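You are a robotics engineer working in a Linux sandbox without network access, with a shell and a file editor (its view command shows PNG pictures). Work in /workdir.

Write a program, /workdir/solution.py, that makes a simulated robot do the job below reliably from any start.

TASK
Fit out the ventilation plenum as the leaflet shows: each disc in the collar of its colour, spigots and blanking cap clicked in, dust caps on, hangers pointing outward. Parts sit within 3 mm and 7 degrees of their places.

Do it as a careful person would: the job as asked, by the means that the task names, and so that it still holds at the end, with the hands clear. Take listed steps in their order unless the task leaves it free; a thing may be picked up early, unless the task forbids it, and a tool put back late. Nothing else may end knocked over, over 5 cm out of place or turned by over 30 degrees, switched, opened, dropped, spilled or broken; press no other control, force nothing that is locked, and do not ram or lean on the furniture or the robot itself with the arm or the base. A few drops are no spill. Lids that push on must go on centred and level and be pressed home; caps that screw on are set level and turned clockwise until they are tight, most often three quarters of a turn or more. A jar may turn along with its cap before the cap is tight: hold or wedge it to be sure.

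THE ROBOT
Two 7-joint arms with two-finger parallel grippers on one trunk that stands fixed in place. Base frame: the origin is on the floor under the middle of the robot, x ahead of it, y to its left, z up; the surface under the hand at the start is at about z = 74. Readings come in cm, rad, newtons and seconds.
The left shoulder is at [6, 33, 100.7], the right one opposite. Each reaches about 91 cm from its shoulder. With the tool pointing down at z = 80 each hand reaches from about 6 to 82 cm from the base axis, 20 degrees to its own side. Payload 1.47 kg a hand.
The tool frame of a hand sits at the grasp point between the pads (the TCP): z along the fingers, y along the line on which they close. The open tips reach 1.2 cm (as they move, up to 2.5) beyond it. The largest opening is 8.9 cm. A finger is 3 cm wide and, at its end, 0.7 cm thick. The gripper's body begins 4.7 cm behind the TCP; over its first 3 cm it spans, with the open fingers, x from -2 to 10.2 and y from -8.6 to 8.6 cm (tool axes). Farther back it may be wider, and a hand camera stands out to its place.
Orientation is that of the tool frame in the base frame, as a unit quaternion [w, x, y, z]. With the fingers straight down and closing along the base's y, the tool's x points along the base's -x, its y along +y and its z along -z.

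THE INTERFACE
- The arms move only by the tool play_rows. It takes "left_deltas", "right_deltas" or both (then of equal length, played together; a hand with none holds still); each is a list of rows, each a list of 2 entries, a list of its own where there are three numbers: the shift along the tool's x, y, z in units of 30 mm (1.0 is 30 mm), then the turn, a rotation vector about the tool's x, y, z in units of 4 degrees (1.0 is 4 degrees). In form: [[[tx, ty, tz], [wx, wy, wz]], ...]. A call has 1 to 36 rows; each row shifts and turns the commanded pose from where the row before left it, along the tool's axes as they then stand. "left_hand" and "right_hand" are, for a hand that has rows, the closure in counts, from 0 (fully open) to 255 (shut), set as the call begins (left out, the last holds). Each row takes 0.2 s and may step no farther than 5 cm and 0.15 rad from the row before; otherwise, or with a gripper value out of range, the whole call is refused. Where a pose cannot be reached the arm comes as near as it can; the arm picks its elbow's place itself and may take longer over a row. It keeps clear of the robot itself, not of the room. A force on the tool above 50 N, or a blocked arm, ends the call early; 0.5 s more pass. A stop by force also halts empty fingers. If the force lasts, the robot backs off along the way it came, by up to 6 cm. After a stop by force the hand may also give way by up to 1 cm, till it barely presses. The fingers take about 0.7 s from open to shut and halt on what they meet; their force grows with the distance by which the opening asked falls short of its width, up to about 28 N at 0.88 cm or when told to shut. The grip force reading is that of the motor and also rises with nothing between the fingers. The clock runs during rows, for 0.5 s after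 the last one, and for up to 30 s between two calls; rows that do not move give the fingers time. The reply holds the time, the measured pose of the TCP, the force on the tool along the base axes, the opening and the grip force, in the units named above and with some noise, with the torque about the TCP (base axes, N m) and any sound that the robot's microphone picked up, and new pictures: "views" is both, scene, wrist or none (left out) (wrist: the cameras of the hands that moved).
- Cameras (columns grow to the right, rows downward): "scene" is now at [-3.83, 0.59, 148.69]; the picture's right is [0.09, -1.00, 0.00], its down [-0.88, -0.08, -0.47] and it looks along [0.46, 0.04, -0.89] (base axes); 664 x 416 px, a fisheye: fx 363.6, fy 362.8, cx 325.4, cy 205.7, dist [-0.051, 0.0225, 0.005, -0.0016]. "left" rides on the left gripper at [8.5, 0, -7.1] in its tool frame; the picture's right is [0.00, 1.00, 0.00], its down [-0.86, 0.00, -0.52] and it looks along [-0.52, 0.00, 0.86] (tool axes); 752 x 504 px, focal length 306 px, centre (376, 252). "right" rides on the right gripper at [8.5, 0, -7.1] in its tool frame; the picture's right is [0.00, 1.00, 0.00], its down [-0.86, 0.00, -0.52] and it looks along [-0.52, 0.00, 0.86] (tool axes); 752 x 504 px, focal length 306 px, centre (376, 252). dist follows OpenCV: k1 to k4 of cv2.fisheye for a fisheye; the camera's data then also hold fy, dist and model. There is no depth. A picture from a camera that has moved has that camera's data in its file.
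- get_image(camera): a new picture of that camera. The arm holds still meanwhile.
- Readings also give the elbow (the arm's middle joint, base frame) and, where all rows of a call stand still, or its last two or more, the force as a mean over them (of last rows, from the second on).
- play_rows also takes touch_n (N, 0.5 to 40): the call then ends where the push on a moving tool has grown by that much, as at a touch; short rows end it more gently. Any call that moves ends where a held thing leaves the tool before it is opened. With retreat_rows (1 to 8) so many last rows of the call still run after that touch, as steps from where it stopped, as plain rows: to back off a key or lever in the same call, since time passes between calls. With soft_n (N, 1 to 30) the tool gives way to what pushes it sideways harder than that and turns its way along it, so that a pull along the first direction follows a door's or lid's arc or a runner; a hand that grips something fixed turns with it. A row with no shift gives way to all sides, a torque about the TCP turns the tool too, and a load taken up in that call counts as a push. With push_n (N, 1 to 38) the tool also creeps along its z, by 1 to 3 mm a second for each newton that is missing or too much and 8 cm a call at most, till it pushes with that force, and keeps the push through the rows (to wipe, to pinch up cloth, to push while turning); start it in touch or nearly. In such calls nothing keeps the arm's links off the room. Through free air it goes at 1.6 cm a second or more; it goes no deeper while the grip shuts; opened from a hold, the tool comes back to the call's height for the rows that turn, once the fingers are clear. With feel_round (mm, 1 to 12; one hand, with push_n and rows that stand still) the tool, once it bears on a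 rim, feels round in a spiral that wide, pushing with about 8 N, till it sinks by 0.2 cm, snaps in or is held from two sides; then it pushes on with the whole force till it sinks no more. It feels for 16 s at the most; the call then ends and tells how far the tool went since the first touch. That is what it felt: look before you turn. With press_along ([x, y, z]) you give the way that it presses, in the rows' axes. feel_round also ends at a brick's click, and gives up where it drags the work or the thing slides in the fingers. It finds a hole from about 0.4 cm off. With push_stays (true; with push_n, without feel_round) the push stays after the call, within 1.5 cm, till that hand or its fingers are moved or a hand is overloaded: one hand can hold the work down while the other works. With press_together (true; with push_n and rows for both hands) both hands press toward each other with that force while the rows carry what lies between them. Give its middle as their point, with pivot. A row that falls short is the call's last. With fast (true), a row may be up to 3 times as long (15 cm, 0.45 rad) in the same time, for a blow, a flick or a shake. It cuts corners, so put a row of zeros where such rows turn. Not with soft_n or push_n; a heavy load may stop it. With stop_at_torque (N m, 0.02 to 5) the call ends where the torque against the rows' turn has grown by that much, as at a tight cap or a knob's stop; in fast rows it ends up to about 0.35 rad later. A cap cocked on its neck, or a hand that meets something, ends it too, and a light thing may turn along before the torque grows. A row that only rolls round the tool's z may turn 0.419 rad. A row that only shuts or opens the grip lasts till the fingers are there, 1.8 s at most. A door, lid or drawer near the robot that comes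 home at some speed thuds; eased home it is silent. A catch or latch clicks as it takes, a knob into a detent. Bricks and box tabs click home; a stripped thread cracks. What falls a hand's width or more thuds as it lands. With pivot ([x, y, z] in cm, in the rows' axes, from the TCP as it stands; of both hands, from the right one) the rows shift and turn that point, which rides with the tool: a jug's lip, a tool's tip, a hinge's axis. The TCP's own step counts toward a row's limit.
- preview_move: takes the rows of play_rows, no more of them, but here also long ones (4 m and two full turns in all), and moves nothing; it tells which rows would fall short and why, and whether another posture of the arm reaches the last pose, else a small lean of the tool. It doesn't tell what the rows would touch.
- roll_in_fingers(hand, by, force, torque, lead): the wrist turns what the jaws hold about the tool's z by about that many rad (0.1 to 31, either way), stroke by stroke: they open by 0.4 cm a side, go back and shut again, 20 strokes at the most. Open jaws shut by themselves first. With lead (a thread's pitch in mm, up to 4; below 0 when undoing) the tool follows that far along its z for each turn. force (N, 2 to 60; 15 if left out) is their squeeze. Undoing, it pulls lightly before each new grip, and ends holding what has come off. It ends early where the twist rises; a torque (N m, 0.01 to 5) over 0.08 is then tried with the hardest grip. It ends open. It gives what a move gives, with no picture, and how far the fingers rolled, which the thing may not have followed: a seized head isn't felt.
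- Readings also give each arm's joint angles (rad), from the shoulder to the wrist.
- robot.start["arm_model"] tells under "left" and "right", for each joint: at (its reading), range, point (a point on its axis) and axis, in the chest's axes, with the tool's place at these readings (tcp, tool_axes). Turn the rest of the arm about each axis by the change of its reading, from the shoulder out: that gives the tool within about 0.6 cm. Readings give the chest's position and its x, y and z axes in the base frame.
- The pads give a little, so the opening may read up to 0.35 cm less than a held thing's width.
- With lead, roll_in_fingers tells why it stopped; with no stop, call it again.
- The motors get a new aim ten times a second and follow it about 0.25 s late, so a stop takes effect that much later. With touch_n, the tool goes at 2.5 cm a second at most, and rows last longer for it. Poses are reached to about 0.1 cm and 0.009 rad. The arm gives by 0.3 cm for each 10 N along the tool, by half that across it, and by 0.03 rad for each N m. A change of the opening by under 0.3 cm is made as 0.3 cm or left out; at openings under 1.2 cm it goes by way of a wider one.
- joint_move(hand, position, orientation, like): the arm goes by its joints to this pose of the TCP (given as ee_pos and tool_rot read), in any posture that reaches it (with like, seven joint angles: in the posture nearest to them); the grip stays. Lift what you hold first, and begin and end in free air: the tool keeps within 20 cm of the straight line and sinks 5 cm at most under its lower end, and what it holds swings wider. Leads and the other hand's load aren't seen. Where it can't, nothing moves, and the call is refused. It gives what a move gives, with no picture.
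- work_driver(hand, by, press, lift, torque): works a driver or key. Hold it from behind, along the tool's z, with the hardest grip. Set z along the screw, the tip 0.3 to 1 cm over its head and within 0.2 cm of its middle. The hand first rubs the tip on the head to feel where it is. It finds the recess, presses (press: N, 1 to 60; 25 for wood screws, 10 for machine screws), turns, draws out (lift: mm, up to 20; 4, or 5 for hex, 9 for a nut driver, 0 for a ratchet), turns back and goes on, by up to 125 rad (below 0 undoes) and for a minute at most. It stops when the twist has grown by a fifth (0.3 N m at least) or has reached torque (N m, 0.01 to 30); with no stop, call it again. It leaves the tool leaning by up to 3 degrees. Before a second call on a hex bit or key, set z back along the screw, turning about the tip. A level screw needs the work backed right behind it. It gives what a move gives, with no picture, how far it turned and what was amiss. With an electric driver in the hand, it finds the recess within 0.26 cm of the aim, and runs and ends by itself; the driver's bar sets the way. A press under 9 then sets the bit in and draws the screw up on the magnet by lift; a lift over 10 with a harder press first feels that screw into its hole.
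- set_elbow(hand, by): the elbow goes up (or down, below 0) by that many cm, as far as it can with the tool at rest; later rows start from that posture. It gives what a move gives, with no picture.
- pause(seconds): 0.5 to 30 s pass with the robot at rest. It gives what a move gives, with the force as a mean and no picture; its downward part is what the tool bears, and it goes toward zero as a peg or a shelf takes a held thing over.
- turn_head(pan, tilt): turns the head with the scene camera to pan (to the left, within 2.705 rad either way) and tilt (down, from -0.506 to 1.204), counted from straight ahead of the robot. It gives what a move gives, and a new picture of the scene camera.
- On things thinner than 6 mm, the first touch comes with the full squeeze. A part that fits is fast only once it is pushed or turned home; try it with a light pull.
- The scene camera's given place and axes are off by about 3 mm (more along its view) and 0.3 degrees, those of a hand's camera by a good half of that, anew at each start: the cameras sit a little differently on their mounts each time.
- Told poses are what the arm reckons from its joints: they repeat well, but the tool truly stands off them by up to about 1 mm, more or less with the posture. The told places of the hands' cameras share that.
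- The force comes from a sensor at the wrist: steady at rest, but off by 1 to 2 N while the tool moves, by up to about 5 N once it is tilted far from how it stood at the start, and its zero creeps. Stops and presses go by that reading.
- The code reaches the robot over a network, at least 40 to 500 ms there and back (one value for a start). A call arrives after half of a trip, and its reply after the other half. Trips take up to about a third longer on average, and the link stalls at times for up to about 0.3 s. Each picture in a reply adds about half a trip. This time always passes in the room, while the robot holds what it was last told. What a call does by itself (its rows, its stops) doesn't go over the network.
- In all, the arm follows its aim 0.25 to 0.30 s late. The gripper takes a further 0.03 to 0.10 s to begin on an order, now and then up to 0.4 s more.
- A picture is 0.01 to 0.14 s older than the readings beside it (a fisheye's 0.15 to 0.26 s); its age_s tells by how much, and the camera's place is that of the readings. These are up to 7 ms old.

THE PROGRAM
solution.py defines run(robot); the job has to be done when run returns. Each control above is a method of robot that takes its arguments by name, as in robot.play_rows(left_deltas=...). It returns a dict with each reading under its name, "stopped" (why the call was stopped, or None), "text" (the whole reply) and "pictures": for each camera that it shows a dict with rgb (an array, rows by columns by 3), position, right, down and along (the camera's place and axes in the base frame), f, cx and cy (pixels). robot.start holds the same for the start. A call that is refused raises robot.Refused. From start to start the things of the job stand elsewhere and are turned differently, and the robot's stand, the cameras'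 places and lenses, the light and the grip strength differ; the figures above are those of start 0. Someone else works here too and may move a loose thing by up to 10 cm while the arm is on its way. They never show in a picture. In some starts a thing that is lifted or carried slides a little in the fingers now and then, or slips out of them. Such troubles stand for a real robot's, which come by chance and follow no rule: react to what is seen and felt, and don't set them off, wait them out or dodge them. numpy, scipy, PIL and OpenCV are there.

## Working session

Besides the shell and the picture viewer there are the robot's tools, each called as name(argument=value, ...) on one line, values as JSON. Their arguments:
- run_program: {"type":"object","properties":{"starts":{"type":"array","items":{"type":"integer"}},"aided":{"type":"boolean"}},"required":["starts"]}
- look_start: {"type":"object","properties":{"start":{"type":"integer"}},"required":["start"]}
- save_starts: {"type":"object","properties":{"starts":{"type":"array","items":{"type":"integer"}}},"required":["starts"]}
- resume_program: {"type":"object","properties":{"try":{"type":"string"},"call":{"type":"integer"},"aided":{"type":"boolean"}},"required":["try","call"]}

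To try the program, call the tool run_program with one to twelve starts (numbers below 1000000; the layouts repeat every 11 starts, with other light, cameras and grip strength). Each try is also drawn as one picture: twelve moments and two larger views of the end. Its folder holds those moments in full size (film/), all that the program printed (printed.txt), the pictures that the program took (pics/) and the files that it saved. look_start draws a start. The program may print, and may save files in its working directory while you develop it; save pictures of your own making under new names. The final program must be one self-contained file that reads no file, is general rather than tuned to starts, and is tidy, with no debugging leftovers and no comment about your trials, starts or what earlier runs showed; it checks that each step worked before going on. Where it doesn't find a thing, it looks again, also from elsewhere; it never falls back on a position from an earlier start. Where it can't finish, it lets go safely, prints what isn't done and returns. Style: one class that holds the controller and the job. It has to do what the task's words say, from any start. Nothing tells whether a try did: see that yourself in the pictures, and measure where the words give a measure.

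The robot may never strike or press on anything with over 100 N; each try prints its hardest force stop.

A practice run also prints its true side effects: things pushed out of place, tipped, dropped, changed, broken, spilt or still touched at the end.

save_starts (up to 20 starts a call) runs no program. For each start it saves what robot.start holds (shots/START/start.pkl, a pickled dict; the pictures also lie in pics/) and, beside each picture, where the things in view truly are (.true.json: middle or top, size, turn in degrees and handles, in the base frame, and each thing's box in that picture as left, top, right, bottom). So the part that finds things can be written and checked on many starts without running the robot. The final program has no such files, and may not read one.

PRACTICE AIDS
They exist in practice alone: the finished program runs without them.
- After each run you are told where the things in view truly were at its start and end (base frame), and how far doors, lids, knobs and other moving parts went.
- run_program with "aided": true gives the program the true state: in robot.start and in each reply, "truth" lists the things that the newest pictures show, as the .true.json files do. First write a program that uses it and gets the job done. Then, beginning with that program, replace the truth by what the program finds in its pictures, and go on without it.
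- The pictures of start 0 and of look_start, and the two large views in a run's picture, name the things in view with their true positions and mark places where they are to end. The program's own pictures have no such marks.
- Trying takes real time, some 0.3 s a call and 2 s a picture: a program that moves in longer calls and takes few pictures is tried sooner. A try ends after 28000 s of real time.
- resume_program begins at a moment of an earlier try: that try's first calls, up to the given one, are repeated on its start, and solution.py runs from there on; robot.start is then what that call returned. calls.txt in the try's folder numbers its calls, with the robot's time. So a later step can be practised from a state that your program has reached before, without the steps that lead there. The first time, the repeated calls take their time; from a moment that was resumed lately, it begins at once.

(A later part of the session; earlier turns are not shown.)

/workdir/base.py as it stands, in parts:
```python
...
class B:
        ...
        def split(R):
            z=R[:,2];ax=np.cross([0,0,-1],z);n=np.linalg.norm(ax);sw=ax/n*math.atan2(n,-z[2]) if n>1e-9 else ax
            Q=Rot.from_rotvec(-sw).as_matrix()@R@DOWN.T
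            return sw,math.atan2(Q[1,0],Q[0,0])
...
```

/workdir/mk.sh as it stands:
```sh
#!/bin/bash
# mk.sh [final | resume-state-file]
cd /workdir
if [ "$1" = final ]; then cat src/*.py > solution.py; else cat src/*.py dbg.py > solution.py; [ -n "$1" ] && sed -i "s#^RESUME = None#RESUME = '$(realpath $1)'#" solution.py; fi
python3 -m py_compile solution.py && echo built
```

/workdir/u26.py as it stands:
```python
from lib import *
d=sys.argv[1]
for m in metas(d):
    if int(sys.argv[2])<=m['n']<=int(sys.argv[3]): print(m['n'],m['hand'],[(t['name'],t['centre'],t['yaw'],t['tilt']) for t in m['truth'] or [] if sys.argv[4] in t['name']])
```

```bash
cd /workdir; for d in runs/0{1,2}*; do n=$(grep -c "left the fingers" $d/printed.txt 2>/dev/null); [ "$n" != 0 ] && echo -n "$(basename $d):$n "; done; echo; cat sm.py; cat exp_chaos.py; for s in 30 31 32 33 34 35; do echo -n "$s: "; grep "SLIDE" runs/026_start$s/log.txt | python3 -c "
import sys,re,numpy as np
print([round(float(np.linalg.norm(np.array(re.search(r'err \[([^\]]*)',l)[1].split(),float))),1) for l in sys.stdin])"; done
```

```text
010_start2:1 015_start7:2 017_start7:1 019_start11:1 019_start15:3 019_start18:2 020_start12:1 022_start21:1 022_start22:2 022_start26:1 022_start29:1 023_start22:1 
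import sys,re
for d in sys.argv[1:]:
    print('==',d);line=''
    for l in open(d+'/log.txt'):
        s=l[12:].strip();n=l[:4].strip()
        if s.startswith('pick('):
            print(line);m=re.search(r'plan\((\S+) (\w)\w+ (\w+ [\w ]+?) \((\S+?),(\S+?),.*-> \((\S+?),(\S+?),.*\) (\w+) w(\S+) lean (\d+)',s);g=m.groups();line=f"{n} {g[1]} {g[2]} c{g[0]} ({float(g[3]):.0f},{float(g[4]):.0f}) {g[7] if g[7]=='VIA' else ''} L{g[9]}"
        elif s.startswith('fit'): line+=' s'+s.split('sup ')[1][1:]
        elif s.startswith('drag('): print(line);line=n+' '+s[:110]
        elif 'SLIDE err' in s:
            m=re.search(r'err \[(.*)\] yaw (\S+) tilt (\S+)',s);e=[round(float(x)*10,1) for x in m.group(1).split()];line+=f" prior{e}".replace(', ',',') if 2.5<max(map(abs,e))<40 else ''
        elif 'TRUE err' in s:
            m=re.search(r'TRUE err \[(.*)\] yaw (\S+) tilt (\S+)',s);e=[round(float(x)*10) for x in m.group(1).split()];line+='' if max(map(abs,e))>40 else f" {'H' if 'in_hand' in s else 'E'}{e}".replace(', ',',')+(f'y{m.group(2)}' if 'spig' not in line else '')+(f't{m.group(3)}' if m.group(3) not in('0.0/0',) else '')
        elif s.startswith('!!'): line+=' '+s[:90]
        elif 'feel_round' in s: line+=' FEEL'+(re.search(r'touch: (\[.*?\])',s) or [0,''])[1]
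        elif 'push_n=3' in s: line+=' P'+('!' if 'snap' in s else '?')
        elif s.startswith(('look_around','search_bench','put_aside','is_fast','recover','= is_fast')): line+=' '+s[:30]
        elif 'limit at' in s or 'REFUSED' in s or 'blocked' in s: line+=' <<'+s[-100:]+'>>'
    print(line)

# ======== experiment: set parts down tumbled before their step, to practise the recovery
_askew, WANT = askew, None
def askew(kind, T):
    if WANT is None: return _askew(kind, T)
    if np.ndim(WANT) == 0: return np.abs(_askew(kind, T) - WANT)
    return np.degrees(np.arccos(np.clip(T[..., 2, :3] @ WANT, -1, 1)))
_do_step = Debug.do_step
def do_step(self, name):
    global WANT
    rng = np.random.default_rng(int(abs(self.plenum.pose[1, 3]) * 10) + len(name))
    count = {'hanger': 2, 'disc': 2, 'blanking cap': 1, 'spigot': 2, 'dust cap': 3}[name]
    for k in range(count):
        try:
            if self.doubt is not None: self.look_around(name)
            loose = [p for p in self.parts if p.name == name and _askew(p.kind, p.pose) < 10]
            kind = KINDS[name]; grips = kind.grips
            for part in loose:
                WANT = [np.array([1., 0, 0]), np.array([0, 1., 0])][k] if name == 'hanger' else 150
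                kind.grips = [None, *grips]
                if k == 1 and name != 'hanger':
                    spots = [s for s in (apply(self.plenum.pose, (x, y, 0)) for x in (-8, -4, 0, 4, 8) for y in (-19.5, 19.5)) if self.room_at(s, self.besides(part)) > 4]
                    spots += [s for s in (apply(self.plenum.pose, (x, y, 0)) for x in (-14.5, 14.5) for y in (-5, 0, 5)) if self.room_at(s, self.besides(part)) > 4]
                    self.free_spots = lambda: [spots[i] for i in rng.permutation(len(spots))]
                try: plan = self.righting(self.site(part.pose, part))
                finally: WANT, kind.grips = None, grips; self.__dict__.pop('free_spots', None)
                if plan.cost < np.inf:
                    self.log(f'CHAOS {name}'); self.stack.append('chaos')
                    try: self.set_down(self.pick(plan))
                    finally: self.stack.pop()
                    break
        except self.setbacks as x: print('chaos setback', x)
        if self.held: self.set_down(self.held.part.pose)
    try: _do_step(self, name)
    except LookupError as x:
        print('GAVE UP', x); self.log(f'GAVE UP {x}')
        for seat in self.empty_seats(name): seat.part = new_part(seat.name, seat.colour, seat.pose)
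Debug.do_step = do_step
30: [0.3, 0.3, 0.1, 0.0, 0.1, 0.1, 0.1, 0.1, 0.0, 17.8, 19.5, 0.1, 0.1, 0.2, 0.1, 0.1, 0.2, 0.1]
31: [0.3, 0.2, 0.1, 0.1, 0.1, 0.0, 0.1, 0.1, 0.1, 0.1, 0.1, 9.7, 9.7, 0.1, 0.1, 0.1, 0.2, 0.1]
32: [0.4, 0.3, 0.1, 0.1, 0.2, 0.2, 0.2, 0.3, 0.1, 0.1, 9.7, 12.8, 0.2, 0.6, 0.4, 0.3, 0.3, 0.2]
33: [0.1, 0.2, 0.1, 0.1, 0.1, 0.1, 0.1, 0.1, 0.1, 0.1, 0.1, 9.7, 13.0, 0.1, 0.1, 0.1, 0.0, 0.1]
34: [0.3, 0.3, 0.2, 0.2, 0.2, 0.2, 0.2, 0.1, 0.1, 10.0, 0.3, 0.1, 9.6, 0.3, 0.3, 0.2, 0.1, 0.2]
35: [0.2, 0.2, 0.0, 0.1, 0.1, 0.1, 0.1, 0.1, 0.1, 0.1, 12.7, 0.1, 10.1, 0.1, 0.1, 0.0, 0.0, 0.1]
```

run_program(starts=[36,37,38,39,40,41,42,43], aided=true)

```text
start 36: the program ran to its end; ended at 648 s after 321 calls; force stops 0; side effects: none; picture: runs/027_start36/film.png
truly, at the start (base frame, cm): green restrictor disc middle [79.4, -46.5, 75.1], turned -71.0 degrees; red dust cap middle [48.5, 8.9, 75.6], turned 57.0 degrees; blue restrictor disc middle [77.4, 16.7, 75.1], turned 99.0 degrees; red dust cap middle [70.8, -46.2, 75.6], turned -3.0 degrees; yellow restrictor disc middle [53.7, 37.2, 75.1], turned 54.0 degrees; red dust cap middle [47.2, 23.8, 75.6], turned 71.0 degrees; purple restrictor disc middle [74.4, 49.4, 75.1], turned -167.0 degrees; red dust cap middle [57.8, 24.6, 75.6], turned -176.0 degrees; orange restrictor disc middle [58.9, -23.2, 75.1], turned 147.0 degrees; red dust cap middle [50.4, -43.8, 75.6], turned -17.0 degrees; hanger bracket middle [76.5, -33.9, 74.5], turned -156.0 degrees; hanger bracket middle [71.6, -17.0, 74.2], turned -174.0 degrees; duct spigot middle [69.6, 26.4, 76.7], turned 129.0 degrees; black blanking cap middle [49.3, 49.9, 75.6], turned -43.0 degrees; duct spigot middle [60.9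, 50.3, 76.7], turned 157.0 degrees; duct spigot middle [78.8, -5.6, 76.7], turned -107.0 degrees
truly, at the end (base frame, cm): red dust cap middle [58.8, -9.5, 87.8], turned 90.0 degrees; red dust cap middle [58.8, -0.9, 87.8], turned 90.0 degrees; red dust cap middle [58.8, 7.5, 87.8], turned -90.0 degrees; red dust cap middle [67.1, 7.5, 87.8], turned 90.0 degrees; red dust cap middle [67.1, -9.4, 87.8], turned 90.0 degrees; hanger bracket middle [62.5, -16.5, 81.2], turned -90.0 degrees; hanger bracket middle [62.6, 14.5, 81.2], turned 90.0 degrees; duct spigot middle [58.7, 7.5, 84.6], turned 159.0 degrees; black blanking cap middle [67.1, -1.0, 83.5], turned -90.0 degrees; duct spigot middle [67.0, 7.5, 84.6], turned -176.0 degrees; duct spigot middle [67.1, -9.5, 84.6], turned -121.0 degrees; duct spigot middle [58.8, -1.0, 84.6], turned 118.0 degrees; duct spigot middle [58.8, -9.5, 84.6], turned -59.0 degrees
dust cap: the fingers missed the part
The plenum is fitted out.
t 647.5 calls 321 cpu 61 MB 152

start 37: the program ran to its end; ended at 485 s after 275 calls; force stops 0; side effects: none; picture: runs/027_start37/film.png
truly, at the start (base frame, cm): green restrictor disc middle [32.7, -8.5, 75.1], turned -67.0 degrees; red dust cap middle [29.8, 6.6, 75.6], turned -136.0 degrees; blue restrictor disc middle [63.8, 20.3, 75.1], turned -116.0 degrees; red dust cap middle [44.4, -16.5, 75.6], turned 161.0 degrees; yellow restrictor disc middle [55.9, 29.4, 75.1], turned -88.0 degrees; red dust cap middle [41.3, 29.3, 75.6], turned -105.0 degrees; purple restrictor disc middle [71.1, 39.8, 75.1], turned -153.0 degrees; red dust cap middle [49.3, 48.9, 75.6], turned -20.0 degrees; orange restrictor disc middle [64.6, 11.3, 75.1], turned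 -164.0 degrees; red dust cap middle [35.3, -33.1, 75.6], turned -5.0 degrees; hanger bracket middle [67.1, -27.6, 74.2], turned 127.0 degrees; hanger bracket middle [36.1, -22.7, 74.2], turned 80.0 degrees; duct spigot middle [44.9, 39.2, 76.7], turned 47.0 degrees; black blanking cap middle [35.5, 57.3, 75.6], turned -95.0 degrees; duct spigot middle [34.5, 44.0, 76.7], turned 179.0 degrees; duct spigot middle [31.5, 17.8, 76.7], turned 50.0 degrees
truly, at the end (base frame, cm): red dust cap middle [52.1, 17.5, 87.8], turned 90.0 degrees; red dust cap middle [43.8, 0.6, 87.8], turned -90.0 degrees; red dust cap middle [52.1, 0.4, 87.8], turned 90.0 degrees; red dust cap middle [43.8, 17.5, 87.8], turned -90.0 degrees; red dust cap middle [43.8, 9.1, 87.8], turned 90.0 degrees; hanger bracket middle [47.5, -6.5, 81.2], turned -90.0 degrees; hanger bracket middle [47.5, 24.5, 81.2], turned 90.0 degrees; duct spigot middle [52.1, 17.5, 84.6], turned 122.0 degrees; black blanking cap middle [52.0, 9.0, 83.5], turned 90.0 degrees; duct spigot middle [52.1, 0.5, 84.6], turned -123.0 degrees; duct spigot middle [43.8, 17.5, 84.6], turned 79.0 degrees; duct spigot middle [43.8, 9.0, 84.6], turned 165.0 degrees; duct spigot middle [43.8, 0.5, 84.6], turned 78.0 degrees
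The plenum is fitted out.
t 484.7 calls 275 cpu 30 MB 153

start 38: the program ran to its end; ended at 622 s after 298 calls; force stops 0; side effects: none; picture: runs/027_start38/film.png
truly, at the start (base frame, cm): green restrictor disc middle [57.1, -27.5, 75.1], turned -21.0 degrees; red dust cap middle [41.8, 17.5, 75.6], turned -3.0 degrees; blue restrictor disc middle [46.0, 44.2, 75.1], turned -35.0 degrees; red dust cap middle [56.1, -12.5, 75.6], turned -28.0 degrees; yellow restrictor disc middle [70.7, 30.1, 75.1], turned -123.0 degrees; red dust cap middle [44.8, 26.2, 75.6], turned 77.0 degrees; purple restrictor disc middle [69.6, 51.6, 75.1], turned -112.0 degrees; red dust cap middle [57.5, 30.8, 75.6], turned 166.0 degrees; orange restrictor disc middle [77.2, -13.5, 75.1], turned 125.0 degrees; red dust cap middle [47.2, -43.7, 75.6], turned 2.0 degrees; hanger bracket middle [66.3, -28.4, 74.5], turned -41.0 degrees; hanger bracket middle [47.6, -29.2, 74.2], turned -132.0 degrees; duct spigot middle [44.6, 58.7, 76.7], turned -150.0 degrees; black blanking cap middle [56.3, 40.0, 75.6], turned -30.0 degrees; duct spigot middle [59.3, 61.1, 76.7], turned -2.0 degrees; duct spigot middle [74.2, 20.2, 76.7], turned 172.0 degrees
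truly, at the end (base frame, cm): red dust cap middle [62.1, 17.5, 87.8], turned 90.0 degrees; red dust cap middle [62.1, 0.5, 87.8], turned -90.0 degrees; red dust cap middle [53.8, 9.0, 87.8], turned 90.0 degrees; red dust cap middle [53.8, 17.5, 87.8], turned -90.0 degrees; red dust cap middle [53.8, 0.6, 87.8], turned 90.0 degrees; hanger bracket middle [60.4, 33.0, 75.5], turned -108.0 degrees; hanger bracket middle [57.6, -6.4, 81.2], turned -90.0 degrees; duct spigot middle [53.7, 17.5, 84.6], turned -121.0 degrees; black blanking cap middle [62.0, 9.0, 83.5], turned -90.0 degrees; duct spigot middle [62.0, 17.5, 84.6], turned 36.0 degrees; duct spigot middle [53.7, 9.0, 84.6], turned 98.0 degrees; duct spigot middle [62.0, 0.5, 84.6], turned 150.0 degrees; duct spigot middle [53.7, 0.5, 84.6], turned 75.0 degrees
blanking cap: the part is not where it was
The plenum is fitted out.
t 621.6 calls 298 cpu 40 MB 153

start 39: the program ran to its end; ended at 646 s after 318 calls; force stops 0; side effects: none; picture: runs/027_start39/film.png
truly, at the start (base frame, cm): green restrictor disc middle [53.2, -27.4, 75.1], turned -81.0 degrees; red dust cap middle [66.0, 5.8, 75.6], turned 0.0 degrees; blue restrictor disc middle [60.0, 25.7, 75.1], turned -124.0 degrees; red dust cap middle [42.0, -23.4, 75.6], turned -178.0 degrees; yellow restrictor disc middle [72.4, 47.5, 75.1], turned -167.0 degrees; red dust cap middle [45.1, 24.3, 75.6], turned 114.0 degrees; purple restrictor disc middle [46.6, 36.3, 75.1], turned 20.0 degrees; red dust cap middle [59.5, 38.2, 75.6], turned 103.0 degrees; orange restrictor disc middle [38.0, -11.4, 75.1], turned 88.0 degrees; red dust cap middle [52.9, -35.7, 75.6], turned -60.0 degrees; hanger bracket middle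 [55.5, -14.7, 74.5], turned -1.0 degrees; hanger bracket middle [43.2, -18.4, 74.9], turned 94.0 degrees; duct spigot middle [68.7, 17.6, 76.7], turned -11.0 degrees; black blanking cap middle [42.0, 46.1, 75.6], turned 105.0 degrees; duct spigot middle [73.6, 29.9, 76.7], turned -152.0 degrees; duct spigot middle [35.1, 1.3, 76.7], turned -60.0 degrees
truly, at the end (base frame, cm): red dust cap middle [57.1, 12.5, 87.8], turned -90.0 degrees; red dust cap middle [48.8, 4.1, 87.8], turned -90.0 degrees; red dust cap middle [48.8, 12.5, 87.8], turned -90.0 degrees; red dust cap middle [48.8, -4.5, 87.8], turned 90.0 degrees; red dust cap middle [57.1, -4.4, 87.8], turned -90.0 degrees; hanger bracket middle [52.6, -11.5, 81.2], turned -90.0 degrees; hanger bracket middle [52.6, 19.5, 81.2], turned 90.0 degrees; duct spigot middle [57.0, 12.5, 84.6], turned -40.0 degrees; black blanking cap middle [57.0, 4.0, 83.5], turned 90.0 degrees; duct spigot middle [48.8, -4.5, 84.6], turned -107.0 degrees; duct spigot middle [48.7, 12.5, 84.6], turned -76.0 degrees; duct spigot middle [48.7, 4.0, 84.6], turned -56.0 degrees; duct spigot middle [57.1, -4.5, 84.6], turned -5.0 degrees
The plenum is fitted out.
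t 646.3 calls 318 cpu 57 MB 153

start 40: the program ran to its end; ended at 573 s after 293 calls; force stops 0; side effects: none; picture: runs/027_start40/film.png
truly, at the start (base frame, cm): green restrictor disc middle [63.1, -34.7, 75.1], turned -121.0 degrees; red dust cap middle [43.7, -29.6, 75.6], turned 92.0 degrees; blue restrictor disc middle [27.4, 25.9, 75.1], turned 13.0 degrees; red dust cap middle [26.6, -10.0, 75.6], turned 15.0 degrees; yellow restrictor disc middle [59.9, 16.0, 75.1], turned 18.0 degrees; red dust cap middle [27.8, -0.5, 75.6], turned 53.0 degrees; purple restrictor disc middle [39.3, 54.7, 75.1], turned -42.0 degrees; red dust cap middle [37.1, 34.8, 75.6], turned 39.0 degrees; orange restrictor disc middle [27.6, -19.7, 75.1], turned -23.0 degrees; red dust cap middle [30.7, -30.5, 75.6], turned -30.0 degrees; hanger bracket middle [36.9, -16.8, 74.2], turned 65.0 degrees; hanger bracket middle [58.1, 0.8, 74.2], turned 164.0 degrees; duct spigot middle [59.6, 32.4, 76.7], turned 179.0 degrees; black blanking cap middle [26.6, 51.0, 75.6], turned -46.0 degrees; duct spigot middle [51.7, 55.6, 76.7], turned -8.0 degrees; duct spigot middle [28.6, 10.4, 76.7], turned 32.0 degrees
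truly, at the end (base frame, cm): red dust cap middle [38.8, 4.1, 87.8], turned 90.0 degrees; red dust cap middle [38.8, -4.6, 87.8], turned 90.0 degrees; red dust cap middle [47.1, 12.5, 87.8], turned -90.0 degrees; red dust cap middle [38.8, 12.5, 87.8], turned -90.0 degrees; red dust cap middle [47.1, -4.4, 87.8], turned 90.0 degrees; hanger bracket middle [42.5, -11.5, 81.2], turned -90.0 degrees; hanger bracket middle [42.5, 19.5, 81.2], turned 90.0 degrees; duct spigot middle [38.7, 12.5, 84.6], turned -166.0 degrees; black blanking cap middle [47.0, 4.0, 83.5], turned -90.0 degrees; duct spigot middle [47.0, 12.5, 84.6], turned 26.0 degrees; duct spigot middle [47.1, -4.5, 84.6], turned 34.0 degrees; duct spigot middle [38.8, -4.5, 84.6], turned -176.0 degrees; duct spigot middle [38.7, 4.0, 84.6], turned -19.0 degrees
The plenum is fitted out.
t 572.6 calls 293 cpu 32 MB 153

start 41: the program ran to its end; ended at 586 s after 298 calls; force stops 1, the hardest at 56 N; side effects: none; picture: runs/027_start41/film.png
truly, at the start (base frame, cm): green restrictor disc middle [58.0, -29.8, 75.1], turned 77.0 degrees; red dust cap middle [76.1, -11.3, 75.6], turned -130.0 degrees; blue restrictor disc middle [64.0, 37.2, 75.1], turned -131.0 degrees; red dust cap middle [43.6, -42.4, 75.6], turned -176.0 degrees; yellow restrictor disc middle [74.1, 39.1, 75.1], turned 50.0 degrees; red dust cap middle [41.4, 12.2, 75.6], turned 62.0 degrees; purple restrictor disc middle [50.8, 14.0, 75.1], turned -121.0 degrees; red dust cap middle [64.3, 25.8, 75.6], turned 179.0 degrees; orange restrictor disc middle [52.8, -55.8, 75.1], turned 113.0 degrees; red dust cap middle [63.9, -48.1, 75.6], turned -179.0 degrees; hanger bracket middle [73.4,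 1.5, 74.2], turned -138.0 degrees; hanger bracket middle [48.8, -27.6, 74.2], turned 59.0 degrees; duct spigot middle [74.7, 12.6, 76.7], turned -144.0 degrees; black blanking cap middle [42.3, 45.4, 75.6], turned 134.0 degrees; duct spigot middle [57.0, 48.3, 76.7], turned -51.0 degrees; duct spigot middle [62.8, 15.1, 76.7], turned -52.0 degrees
truly, at the end (base frame, cm): red dust cap middle [62.1, 2.6, 87.8], turned -90.0 degrees; red dust cap middle [53.8, -14.4, 87.8], turned -90.0 degrees; red dust cap middle [53.8, 2.4, 87.8], turned 90.0 degrees; red dust cap middle [53.8, -6.1, 87.8], turned 90.0 degrees; orange restrictor disc middle [53.9, -14.4, 82.6], turned 90.0 degrees; red dust cap middle [62.1, -14.5, 87.8], turned -90.0 degrees; hanger bracket middle [57.5, 9.5, 81.2], turned 90.0 degrees; hanger bracket middle [57.6, -21.4, 81.2], turned -90.0 degrees; duct spigot middle [62.0, 2.5, 84.6], turned -175.0 degrees; black blanking cap middle [62.1, -6.0, 83.5], turned 90.0 degrees; duct spigot middle [53.7, 2.5, 84.6], turned -45.0 degrees; duct spigot middle [53.8, -6.0, 84.6], turned 156.0 degrees; duct spigot middle [62.1, -14.5, 84.6], turned -119.0 degrees; duct spigot middle [53.8, -14.5, 84.6], turned 51.0 degrees
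The plenum is fitted out.
t 585.9 calls 298 cpu 35 MB 151

start 42: the program ran to its end; ended at 574 s after 311 calls; force stops 0; side effects: none; picture: runs/027_start42/film.png
truly, at the start (base frame, cm): green restrictor disc middle [77.7, -27.1, 75.1], turned -142.0 degrees; red dust cap middle [41.0, 21.2, 75.6], turned 98.0 degrees; blue restrictor disc middle [53.8, 30.0, 75.1], turned -89.0 degrees; red dust cap middle [44.5, -23.0, 75.6], turned -149.0 degrees; yellow restrictor disc middle [60.2, 43.2, 75.1], turned 11.0 degrees; red dust cap middle [55.2, 62.3, 75.6], turned -139.0 degrees; purple restrictor disc middle [75.2, 49.6, 75.1], turned -38.0 degrees; red dust cap middle [66.3, 51.2, 75.6], turned 11.0 degrees; orange restrictor disc middle [41.6, -1.2, 75.1], turned -118.0 degrees; red dust cap middle [58.5, -26.9, 75.6], turned 65.0 degrees; hanger bracket middle [42.4, -12.9, 74.2], turned 55.0 degrees; hanger bracket middle [72.7, 7.9, 74.2], turned 104.0 degrees; duct spigot middle [73.3, 38.8, 76.7], turned -95.0 degrees; black blanking cap middle [45.3, 46.1, 75.6], turned -66.0 degrees; duct spigot middle [73.7, 19.4, 76.7], turned 36.0 degrees; duct spigot middle [64.7, 30.0, 76.7], turned 69.0 degrees
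truly, at the end (base frame, cm): red dust cap middle [62.1, 17.5, 87.8], turned 90.0 degrees; red dust cap middle [53.8, 0.6, 87.8], turned -90.0 degrees; red dust cap middle [53.8, 17.5, 87.8], turned 90.0 degrees; red dust cap middle [53.8, 9.0, 87.8], turned -90.0 degrees; red dust cap middle [62.1, 0.6, 87.8], turned 90.0 degrees; hanger bracket middle [57.5, -6.5, 81.2], turned -90.0 degrees; hanger bracket middle [57.5, 24.5, 81.2], turned 90.0 degrees; duct spigot middle [62.0, 17.5, 84.6], turned -22.0 degrees; black blanking cap middle [62.0, 9.0, 83.5], turned -90.0 degrees; duct spigot middle [53.7, 0.5, 84.6], turned 32.0 degrees; duct spigot middle [62.0, 0.5, 84.6], turned 42.0 degrees; duct spigot middle [53.7, 17.5, 84.6], turned 141.0 degrees; duct spigot middle [53.7, 9.0, 84.6], turned -107.0 degrees
The plenum is fitted out.
t 573.8 calls 311 cpu 54 MB 151

start 43: the program ran to its end; ended at 597 s after 299 calls; force stops 0; side effects: vp disc4 on the floor; picture: runs/027_start43/film.png
truly, at the start (base frame, cm): green restrictor disc middle [48.2, -32.5, 75.1], turned -134.0 degrees; red dust cap middle [58.3, -48.5, 75.6], turned -24.0 degrees; red dust cap middle [67.4, -45.0, 75.6], turned 105.0 degrees; yellow restrictor disc middle [55.8, 32.6, 75.1], turned -12.0 degrees; red dust cap middle [65.7, 50.3, 75.6], turned -131.0 degrees; purple restrictor disc middle [47.6, 22.7, 75.1], turned -85.0 degrees; red dust cap middle [75.8, 22.4, 75.6], turned 97.0 degrees; orange restrictor disc middle [48.8, -44.9, 75.1], turned -5.0 degrees; red dust cap middle [60.9, -31.7, 75.6], turned 60.0 degrees; hanger bracket middle [66.5, -22.6, 75.7], turned 2.0 degrees; hanger bracket middle [76.0, -30.2, 75.7], turned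 173.0 degrees; duct spigot middle [64.7, 31.7, 76.7], turned 5.0 degrees; black blanking cap middle [81.9, 47.2, 75.6], turned -137.0 degrees; duct spigot middle [51.5, 43.3, 76.7], turned -113.0 degrees; duct spigot middle [56.9, 19.0, 76.7], turned 126.0 degrees; duct spigot middle [48.3, -22.9, 76.7], turned 134.0 degrees
truly, at the end (base frame, cm): green restrictor disc middle [67.1, 7.6, 82.6], turned -150.0 degrees; red dust cap middle [58.3, -48.5, 75.6], turned -24.0 degrees; blue restrictor disc middle [67.1, -9.5, 82.6], turned 150.0 degrees; red dust cap middle [67.4, -45.0, 75.6], turned 105.0 degrees; yellow restrictor disc middle [58.8, 7.4, 82.6], turned -30.0 degrees; red dust cap middle [65.7, 50.3, 75.6], turned -131.0 degrees; purple restrictor disc middle [10.2, 47.1, 1.1], turned 36.0 degrees; red dust cap middle [75.8, 22.4, 75.6], turned 97.0 degrees; orange restrictor disc middle [58.8, -9.5, 82.6], turned -31.0 degrees; red dust cap middle [60.9, -31.7, 75.6], turned 60.0 degrees; hanger bracket middle [62.6, 14.5, 81.2], turned 90.0 degrees; hanger bracket middle [62.6, -16.4, 81.2], turned -90.0 degrees; duct spigot middle [64.7, 31.7, 76.7], turned 5.0 degrees; black blanking cap middle [81.9, 47.2, 75.6], turned -137.0 degrees; duct spigot middle [51.5, 43.3, 76.7], turned -113.0 degrees; duct spigot middle [45.4, 13.6, 76.7], turned 59.0 degrees
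hanger: the part is not in its seat
hanger: the fingers missed the part
Not finished, as a disc is nowhere to be seen. Not fitted: grey spigot, red dust cap, black blanking cap, grey spigot, red dust cap, grey spigot, red dust cap, purple disc, grey spigot, red dust cap, grey spigot, red dust cap.
t 597.4 calls 299 cpu 95 MB 153
```

```bash
cd /workdir; ./mk.sh final; python3 u26.py runs/027_start38 30 400 hanger | awk '{k=$0; sub(/^[0-9]+ [a-z]+ /,"",k); if(k!=p) print; p=k}' | sed "s/'hanger bracket', //g" | cut -c1-150; python3 sm.py runs/027_start38 | cut -c1-260 | head -12
```

```text
built
31 left [([66.3, -28.4, 74.5], -41.0, 75), ([47.6, -29.2, 74.2], -132.0, 71)]
40 right [([57.9, 24.5, 88.7], 89.0, 2), ([47.6, -29.2, 74.2], -132.0, 71)]
47 right [([57.6, 22.7, 89.4], 90.0, 24), ([47.6, -29.2, 74.2], -132.0, 71)]
56 right [([60.4, 33.0, 75.5], -108.0, 90), ([47.6, -29.2, 74.2], -132.0, 71)]
65 right [([60.4, 33.0, 75.5], -108.0, 90), ([57.5, -6.5, 88.6], -90.0, 2)]
72 right [([60.4, 33.0, 75.5], -108.0, 90), ([57.6, -6.4, 81.2], -90.0, 0)]
== runs/027_start38

31 r grey hanger c4.7 (63,-25)  L24 s.62 s.49 E[0,0,1]y1.5t73.6/75 s.73 H[-1,5,-1]y0.5t3.6/2 s.60 FEEL[-0.2, -0.4, -0.76] prior[-1.0,15.4,-4.0] s.58 H[-1,20,-9]y0.0t2.4/24 s.65 FEEL[0.14, -0.12, -5.66] s.38
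56 r grey hanger c4.5 (51,-26)  L24 s.76 s.62 E[-1,1,0]y0.2t69.7/71 prior[-0.6,1.8,2.9] s.58 H[0,1,3]y-0.2t0.3/2 s.73 s.72 E[-1,0,0]y-0.0
72 l yellow disc c0.4 (71,30)  L0 s.78 s.79 E[-1,0,0]y0.1 s.40 H[-1,0,0]y-0.6t0.3/0 s.86 s.76 E[-1,1,0]y-0.0
86 l purple disc c0.1 (70,52)  L0 s.76 s.75 E[0,0,0]y-0.6 s.43 H[-1,0,1]y-0.2t0.5/1 s.85 s.71 E[-1,0,0]y-1.0
99 l blue disc c0.2 (46,44)  L0 s.82 s.80 E[0,-1,0]y-0.4 s.44 H[0,0,1]y-0.1t0.2/0 s.82 s.70 E[-1,0,0]y-0.0
112 r orange disc c1.0 (77,-13)  L10 s.73 s.73 E[-1,0,0]y0.6 s.57 H[-1,0,-2]y-2.4t0.2/0 s.85 s.59 E[-1,-1,0]y-2.0
126 r green disc c2.3 (57,-27)  L20 s.79 s.78 E[0,1,0]y0.6 s.56 H[-2,1,-2]y0.2t0.4/0 s.81 s.64 E[-1,-1,0]y-0.0
139 l black blanking cap c0.7 (56,40)  L0 s.09 s.11 !! locate: RuntimeError('the part is not where it was') !! pick: RuntimeError('the part is not where it was') look_around(blanking cap)
149 l black blanking cap c0.7 (56,44)  L0 s.62 s.63 E[-1,-1,0]y2.0 s.68 H[0,0,0]y-0.0t0.4/0 s.81 P! s.66 E[0,0,0]y-0.0
162 l grey spigot c0.3 (59,61)  L0 s.71 s.67 E[-1,0,0] s.72 H[-2,0,0]t0.2/1 s.76 P! s.64 E[0,0,0]
```

```bash
cd /workdir; python3 u26.py runs/027_start43 0 400 purple | awk '{k=$0; sub(/^[0-9]+ [a-z]+ /,"",k); if(k!=p) print; p=k}' | cut -c1-150; python3 sm.py runs/027_start43 | cut -c1-300
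```

```text
5 left [('purple restrictor disc', [47.6, 22.7, 75.1], -85.0, 0)]
58 left [('purple restrictor disc', [10.2, 47.1, 1.1], 38.0, 1)]
61 left [('purple restrictor disc', [10.2, 47.1, 1.1], 36.0, 0)]
== runs/027_start43

32 r grey hanger c6.2 (71,-22) VIA L4 s.83 E[2,-2,0]y0.8t98.5/93
43 l grey hanger c2.1 (52,16)  L34 s.65 s.61 E[2,1,-1]y-0.3t71.3/71 prior[-0.0,-0.4,-3.0] s.55 H[0,1,-3]y-0.1t3.1/0 s.83 s.06 s.16 !! insert: RuntimeError('the part is not in its seat') look_around(hanger)
71 l grey hanger c50.6 (48,20) VIA L2 s.63 E[-3,-1,-1]y-163.7t87.9/90 !! pick: RuntimeError('the fingers missed the part') look_around(hanger)
85 drag(drag(14.3 left (52.77,17.33,74.63 y-1 t95.4) -> (52.77,21.33,74.63 y-1 t95.4))) s.67 E[-4,-2,1]y7.4t92.4/90 look_around(hanger)
100 l grey hanger c31.4 (53,21) VIA L29 s.60 E[-4,-1,-1]y168.6t88.6/90 look_around(hanger)
116 l grey hanger c1.9 (45,20)  L39 s.63 s.54 E[-2,-3,0]y0.3t68.5/71 s.48 H[-1,-2,-2]y-0.6t0.9/3 s.84 s.55 E[0,-2,0]y0.0t0.0/2
131 r grey hanger c11.4 (72,-30) VIA L10 s.61 E[0,0,0]y-7.6t93.1/94
142 l grey hanger c2.6 (51,18)  L34 s.62 s.59 E[-1,-5,-1]y0.5t71.3/71 prior[-0.6,-0.7,-4.4] s.57 H[0,-1,-4]y-0.1t0.5/0 s.85 s.54 E[0,0,0]y0.0
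174 r orange disc c0.2 (49,-45)  L0 s.75 s.73 E[0,-1,0]y-0.4 s.29 H[0,-1,-1]y0.9t0.5/1 s.90 s.72 E[0,0,0]y1.0
187 l yellow disc c0.4 (56,33)  L0 s.79 s.79 E[0,-1,0]y0.2 s.46 H[0,0,0]y-0.2t0.3/1 s.85 s.74 E[0,0,0]y0.0
201 r green disc c1.4 (48,-33)  L10 s.82 s.82 E[1,-1,0]y0.2 s.54 H[0,-2,0]y0.2t0.3/0 s.83 s.71 E[0,-2,0]y0.0
215 r blue disc c4.3 (78,-1)  L20 s.79 s.80 E[0,-1,0]y0.2 s.66 H[-1,-1,0]y0.1t0.3/0 s.83 s.71 E[0,0,0]y0.0 !! do_step: LookupError('a disc is nowhere to be seen')
```

```bash
cd /workdir; awk '$1>=31 && $1<=57' runs/027_start38/log.txt | cut -c1-235
```

```text
  31   50.3  . get_ camera=left > l [ 46.41  53.71 107.17] F[-0.1, -0.5, 0.2] w8.87 
  31   50.3  take_stock([14], arr(600, 370))
  31   50.3  = take_stock: None cpu 14.3
  31   50.3  parts 18 orange disc (77.12,-13.48,74.00 y5 t0.0); purple disc (69.60,51.52,73.96 y8 t0.0); yellow disc (70.64,30.07,73.97 y-3 t0.0); blue disc (46.02,44.12,73.96 y25 t0.0); green disc (57.10,-27.46,73.99 y40 t0.0); red du
  31   50.3 = find_workplace: None cpu 18.3
  31   50.3 fixtures (57.51,9.00,73.99 y-0 t0.0) (81.03,14.79,74.05 y-5 t0.0) (66.21,-17.50,74.00 y0 t0.0)
  31   50.3 do_step(hanger)
  31   50.3  plan([2])
  31   50.3  = plan: plan(4.7 right grey hanger (62.65,-25.48,74.26 y-40 t71.3) -> (57.52,22.85,76.94 y90 t0.0) seat w4.0 lean 24) cpu 0.6
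  31   50.3  pick(plan(4.7 right grey hanger (62.65,-25.48,74.26 y-40 t71.3) -> (57.52,22.85,76.94 y90 t0.0) seat w4.0 lean 24))
  31   50.3   park()
  32   69.6    . play left=[5] > l [ 31.06  38.   110.98] F[0.2, 0.1, 0.0] w8.87 q[-0.8 -0.8  0.4  2.2  0.3  1.7 -0.5] e[ -5.  19. 124.] 
  33   71.4    . join  > l [ 31.01  38.04 110.99] F[0.1, 0.1, 0.1] w8.87 
  34   74.4   . play right=[10] right_hand=99 > r [ 68.79 -31.78  86.74] F[0.5, -0.5, 1.6] w5.39 q[-0.2  1.1  0.3  0.6 -0.   1.8  0.7] e[ 35. -36. 108.] 
  34   74.4   locate(grey hanger (62.65,-25.48,74.26 y-40 t71.3))
  35   74.4    . get_ camera=right > r [ 68.79 -31.78  86.74] F[0.5, -0.5, 1.6] w5.39 
  35   74.4    fit (62.75,-25.48,74.26 y-40 t71.3) -> (62.90,-25.46,74.81 y-40 t73.6) sup 0.62
  35   74.4    fit (62.80,-25.35,74.19 y-41 t71.3) -> (62.71,-25.45,74.20 y-40 t71.3) sup 0.49
  35   74.4   TRUE err [0.01 0.   0.07] yaw 1.5 tilt 73.6/75
  36   76.8   . play right=[4] > r [ 68.88 -30.67  82.53] F[0.0, -0.3, 1.0] w5.39 q[-0.2  1.   0.3  0.9 -0.   1.5  0.7] e[ 33. -37. 111.] 
  37   80.0   . play right=[12] touch_n=6 > r [ 68.86 -30.62  77.53] F[0.6, 0.0, 1.4] w5.39 
  38   82.2   . play right=[1] right_hand=254 > r [ 68.87 -30.61  77.55] F[0.3, 0.1, 1.9] w4.0 
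  38   82.2  = pick: (57.52,22.85,76.94 y90 t0.0) cpu 0.3
  38   82.2  insert(grey hanger (57.52,22.85,76.94 y90 t0.0), (57.52,22.85,76.94 y90 t0.0))
  38   82.2   line_up((57.52,22.85,76.94 y90 t0.0), 10)
  39   88.2    . play right=[25] > r [57.77 22.62 92.89] F[0.0, -1.9, -0.2] w4.0 q[ 0.   1.1  1.   1.4 -0.2  0.5 -1. ] e[ 33. -28. 113.] 
  40   88.2    . get_ camera=right > r [57.77 22.62 92.89] F[0.0, -1.9, -0.2] w4.0 
  40   88.2    prior SLIDE err [-0.14 -0.    0.1 ] yaw 0.7 tilt 0.3/2
  40   88.2    measure_held(rec, 10)
  40   88.2     fit (57.74,23.65,84.29 y90 t2.8) -> (57.74,23.75,84.29 y89 t3.6) sup 0.73
  40   88.2    in_hand [-6.06 -0.01  6.21] TRUE err [-0.13  0.48 -0.08] yaw 0.5 tilt 3.6/2
  40   88.2    fit (57.51,9.00,73.99 y-0 t0.0) -> (57.49,9.06,73.99 y-0 t0.0) sup 0.60
  40   88.2   = line_up: (57.49,22.32,85.60 y90 t131.9) cpu 0.1
  40   88.2   enter((57.49,22.32,85.60 y90 t131.9))
  41   90.6    . play right=[4] > r [57.51 22.31 91.49] F[0.3, -1.9, -0.7] w4.0 q[ 0.   1.   1.   1.4 -0.2  0.5 -0.9] e[ 32. -27. 113.] 
  42   92.6    . play right=[14] touch_n=4 > r [57.53 22.38 89.93] F[-0.5, -1.3, 0.0] w4.0 stopped in row 6 (right hand): the force on the tool changed by as much as was asked; the commanded pose now lies on the row's line, as far alon
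  43   94.7    . play right=[6] push_n=10 > r [57.58 22.35 89.93] F[-1.7, -3.0, 9.7] w4.0 
  44  111.7    . play right=[6] push_n=10 feel_round=5 > r [57.36 21.94 89.17] F[1.8, -0.4, 7.3] w4.0 the right tool went since the first touch: [-0.2, -0.4, -0.76]
  45  113.2    . play right=[9] touch_n=6 > r [57.36 22.21 88.95] F[1.0, 0.5, -0.5] w4.0 stopped in row 3 (right hand): the force on the tool changed by as much as was asked; the commanded pose now lies on the row's line, as far along 
  45  113.2   = enter: False cpu 0.1
  45  113.2   line_up((57.52,22.85,76.94 y90 t0.0), 3)
  46  114.7    . play right=[3] > r [57.51 22.2  93.43] F[-0.3, -1.7, -0.7] w4.0 q[ 0.1  1.   1.   1.4 -0.2  0.5 -0.9] e[ 32. -27. 114.] 
  47  114.7    . get_ camera=right > r [57.51 22.2  93.43] F[-0.3, -1.7, -0.7] w4.0 
  47  114.7    prior SLIDE err [-0.1   1.54 -0.4 ] yaw -0.0 tilt 0.6/24
  47  114.7    measure_held(rec, 3)
  47  114.7     fit (57.49,23.33,84.19 y90 t2.4) -> (57.49,23.34,84.18 y90 t2.4) sup 0.58
  47  114.7    in_hand [-6.06 -0.    7.08] TRUE err [-0.1   1.96 -0.91] yaw 0.0 tilt 2.4/24
  47  114.7    fit (57.51,9.00,73.99 y-0 t0.0) -> (57.51,9.04,74.00 y-0 t0.0) sup 0.65
  47  114.7   = line_up: (57.51,22.14,86.23 y90 t134.9) cpu 0.1
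  47  114.7   enter((57.51,22.14,86.23 y90 t134.9))
  48  117.0    . play right=[4] > r [57.58 22.15 92.12] F[0.1, -1.6, -0.7] w4.0 q[ 0.1  1.   1.   1.4 -0.2  0.5 -0.9] e[ 32. -27. 114.] 
  49  119.2    . play right=[14] touch_n=4 > r [57.5  22.2  90.13] F[0.1, -1.7, -0.5] w4.0 stopped in row 7 (right hand): the force on the tool changed by as much as was asked; the commanded pose now lies on the row's line, as far alon
  50  121.2    . play right=[6] push_n=10 > r [57.5  22.42 89.92] F[0.7, 0.9, 7.6] w4.0 
  51  128.7    . play right=[6] push_n=10 feel_round=5 > r [57.62 22.32 84.18] F[-0.4, -0.6, 1.7] w4.0 the right tool went since the first touch: [0.14, -0.12, -5.66] | stopped in row 6 (right hand): it sank and bears again, or is held
  52  130.3    . play right=[4] touch_n=6 > r [57.64 22.28 85.94] F[-0.2, -1.6, -1.1] w4.0 
  52  130.3   = enter: True cpu 0.1
  52  130.3   press_home()
  53  132.3    . play right=[6] push_n=5 > r [57.67 22.28 84.22] F[-0.5, -1.4, -0.8] w4.0 
  53  132.3   = press_home: True cpu 0.0
  53  132.3   let_go((57.52,22.85,76.94 y90 t0.0))
  54  133.6    . play right=[1] right_hand=99 > r [57.67 22.29 84.27] F[-0.4, -1.0, 0.5] w5.45 
  55  135.0    . play right=[3] > r [57.62 22.34 94.2 ] F[-0.7, -1.7, -0.9] w5.45 q[ 0.1  0.9  0.9  1.3 -0.2  0.6 -0.9] e[ 31. -26. 116.] 
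  55  135.0   = let_go: grey hanger (57.52,22.85,76.94 y90 t0.0) cpu 0.0
  56  135.0   . get_ camera=right > r [57.62 22.34 94.2 ] F[-0.7, -1.7, -0.9] w5.45 
  56  135.0   sits(grey hanger (57.52,22.85,76.94 y90 t0.0), [1])
  56  135.0    fit (57.52,22.85,76.94 y90 t0.0) -> (57.44,22.76,76.93 y90 t0.2) sup 0.38
  56  135.0   = sits: True cpu 0.0
  56  135.0   TRUE err [-2.88 -8.65  5.69] yaw -162.0 tilt 0.0/90 col 0.60
  56  135.0  plan([1])
  56  135.0  = plan: plan(4.5 right grey hanger (50.71,-25.60,74.22 y-131 t71.3) -> (57.51,-4.85,76.94 y-90 t0.0) seat w4.0 lean 24) cpu 0.0
  56  135.0  pick(plan(4.5 right grey hanger (50.71,-25.60,74.22 y-131 t71.3) -> (57.51,-4.85,76.94 y-90 t0.0) seat w4.0 lean 24))
  56  135.0   park()
  57  139.2    . play right=[13] > r [ 30.96 -37.96 111.05] F[-0.8, 0.1, -0.1] w5.45 q[-0.9 -0.8  0.4  2.2  0.3  1.7 -0.6] e[ -4. -18. 124.] 
```

```bash
cd /workdir; awk '$1>=43 && $1<=60' runs/027_start43/log.txt | cut -c1-235; python3 u26.py runs/027_start43 40 62 hanger | sed "s/'hanger bracket', //g"
```

```text
  43   88.4    . play right=[3] > r [45.36 12.51 87.91] F[0.1, 0.1, 0.0] w5.44 q[ 0.4  1.   0.7  1.  -0.4  1.6  0.5] e[ 28. -18. 114.] 
  43   88.4   = let_go: grey hanger (52.01,16.31,74.16 y-150 t71.3) cpu 0.0
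  43   88.4  plan([2])
  43   88.4  = plan: plan(2.1 left grey hanger (52.01,16.31,74.16 y-150 t71.3) -> (62.56,12.80,76.92 y90 t0.0) seat w4.0 lean 34) cpu 0.1
  43   88.4  pick(plan(2.1 left grey hanger (52.01,16.31,74.16 y-150 t71.3) -> (62.56,12.80,76.92 y90 t0.0) seat w4.0 lean 34))
  43   88.4   park()
  44   91.4    . play right=[11] > r [ 31.11 -38.09 110.92] F[-0.2, -0.1, -0.5] w5.44 q[-0.5 -0.8  0.2  2.2  0.1  1.6 -0.4] e[ -8. -24. 126.] 
  45   94.0   . play left=[9] left_hand=99 > l [43.02 11.15 86.28] F[-0.3, 0.5, -0.4] w5.4 q[-0.8 -0.6  1.5  2.6  0.   0.5  1.3] e[ -2.  18. 125.] 
  45   94.0   locate(grey hanger (52.01,16.31,74.16 y-150 t71.3))
  46   94.0    . get_ camera=left > l [43.02 11.15 86.28] F[-0.3, 0.5, -0.4] w5.4 
  46   94.0    fit (52.31,16.41,74.16 y-150 t71.3) -> (52.26,16.54,74.06 y-151 t69.6) sup 0.65
  46   94.0    fit (52.26,16.54,74.16 y-149 t71.3) -> (52.33,16.58,74.16 y-149 t71.3) sup 0.61
  46   94.0   TRUE err [ 0.25  0.07 -0.09] yaw -0.3 tilt 71.3/71
  47   96.0   . play left=[4] > l [45.39 12.45 81.99] F[-0.6, 0.3, -0.2] w5.4 q[-1.1 -0.6  1.8  2.5  0.   0.3  1.3] e[  2.  15. 124.] 
  48   99.3   . play left=[12] touch_n=6 > l [45.43 12.51 77.11] F[0.0, 0.4, -0.1] w5.4 
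  49  101.4   . play left=[1] left_hand=254 > l [45.43 12.47 77.12] F[0.2, 0.4, 0.0] w4.0 
  49  101.4  = pick: (62.56,12.80,76.92 y90 t0.0) cpu 0.2
  49  101.4  insert(grey hanger (62.56,12.80,76.92 y90 t0.0), (62.56,12.80,76.92 y90 t0.0))
  49  101.4   line_up((62.56,12.80,76.92 y90 t0.0), 10)
  50  107.2    . play left=[25] > l [62.49 12.44 93.21] F[-0.2, 0.6, -1.2] w4.0 q[-2.2 -0.9  2.4  1.1 -0.1  1.6 -1.2] e[ 24.  15. 116.] 
  51  107.2    . get_ camera=left > l [62.49 12.44 93.21] F[-0.2, 0.6, -1.2] w4.0 
  51  107.2    prior SLIDE err [-0.   -0.04 -0.3 ] yaw -0.0 tilt 0.2/0
  51  107.2    measure_held(rec, 10)
  51  107.2     fit (62.50,13.03,84.63 y90 t2.8) -> (62.47,13.07,84.62 y90 t3.1) sup 0.55
  51  107.2    in_hand [4.65 0.04 7.25] TRUE err [-0.02  0.13 -0.26] yaw -0.1 tilt 3.1/0
  51  107.2    fit (62.56,-1.05,73.97 y0 t0.0) -> (62.44,-1.04,73.97 y-0 t0.0) sup 0.83
  51  107.2   = line_up: (62.45,12.66,85.53 y-90 t146.3) cpu 0.1
  51  107.2   enter((62.45,12.66,85.53 y-90 t146.3))
  52  109.2    . play left=[4] > l [62.49 12.67 91.32] F[-0.2, 0.5, -0.9] w4.0 q[-2.2 -0.9  2.4  1.2 -0.   1.5 -1.2] e[ 23.  15. 117.] 
  53  112.0    . play left=[14] touch_n=4 > l [62.46 12.64 87.91] F[-0.1, 1.1, 0.2] w4.0 stopped in row 11 (left hand): the force on the tool changed by as much as was asked; the commanded pose now lies on the row's line, as far along 
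  54  114.0    . play left=[6] push_n=10 > l [62.5  12.65 87.9 ] F[-3.0, 1.3, 9.7] w4.0 
  54  114.0   = enter: True cpu 0.0
  54  114.0   press_home()
  55  116.0    . play left=[6] push_n=5 > l [62.49 12.67 87.9 ] F[-1.1, 0.0, 4.5] w4.0 
  55  116.0   = press_home: True cpu 0.0
  55  116.0   let_go((62.56,12.80,76.92 y90 t0.0))
  56  117.6    . play left=[1] left_hand=99 > l [62.48 12.67 87.9 ] F[-0.1, 0.6, -0.4] w5.44 
  57  118.9    . play left=[3] > l [62.46 12.69 97.61] F[-0.4, 0.6, -0.5] w5.44 q[-2.2 -0.8  2.4  1.  -0.   1.6 -1.2] e[ 23.  16. 118.] heard: thud, thud
  57  118.9   = let_go: grey hanger (62.56,12.80,76.92 y90 t0.0) cpu 0.0
  58  118.9   . get_ camera=left > l [62.46 12.69 97.61] F[-0.4, 0.6, -0.5] w5.44 
  58  118.9   sits(grey hanger (62.56,12.80,76.92 y90 t0.0), [1])
  58  118.9    fit (62.56,12.80,76.92 y90 t0.0) -> (62.60,12.82,76.94 y91 t0.1) sup 0.06
  58  118.9   = sits: False cpu 0.0
  58  118.9   TRUE err [ 9.66 -5.3   5.67] yaw 89.0 tilt 0.0/90 col 0.03
  59  120.8   . play left=[3] > l [ 62.5   12.6  105.65] F[-0.4, 0.7, -0.6] w5.44 q[-2.3 -0.9  2.4  0.6 -0.   1.9 -1.3] e[ 26.  17. 116.] 
  60  122.7   . play left=[6] left_hand=0 > l [ 62.67  10.7  106.92] F[-0.2, 0.4, 0.0] w8.88 q[-2.4 -0.5  2.5  1.2  0.5  1.5 -1.4] e[ 21.  24. 125.] 
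46 left [([48.2, 14.2, 74.2], -149.0, 71), ([76.0, -30.2, 75.7], 173.0, 94)]
51 left [([62.5, 14.2, 89.2], 90.0, 0), ([76.0, -30.2, 75.7], 173.0, 94)]
58 left [([52.9, 19.6, 75.5], 1.0, 90), ([76.0, -30.2, 75.7], 173.0, 94)]
61 left [([52.9, 19.6, 75.5], 1.0, 90), ([76.0, -30.2, 75.7], 173.0, 94)]
```

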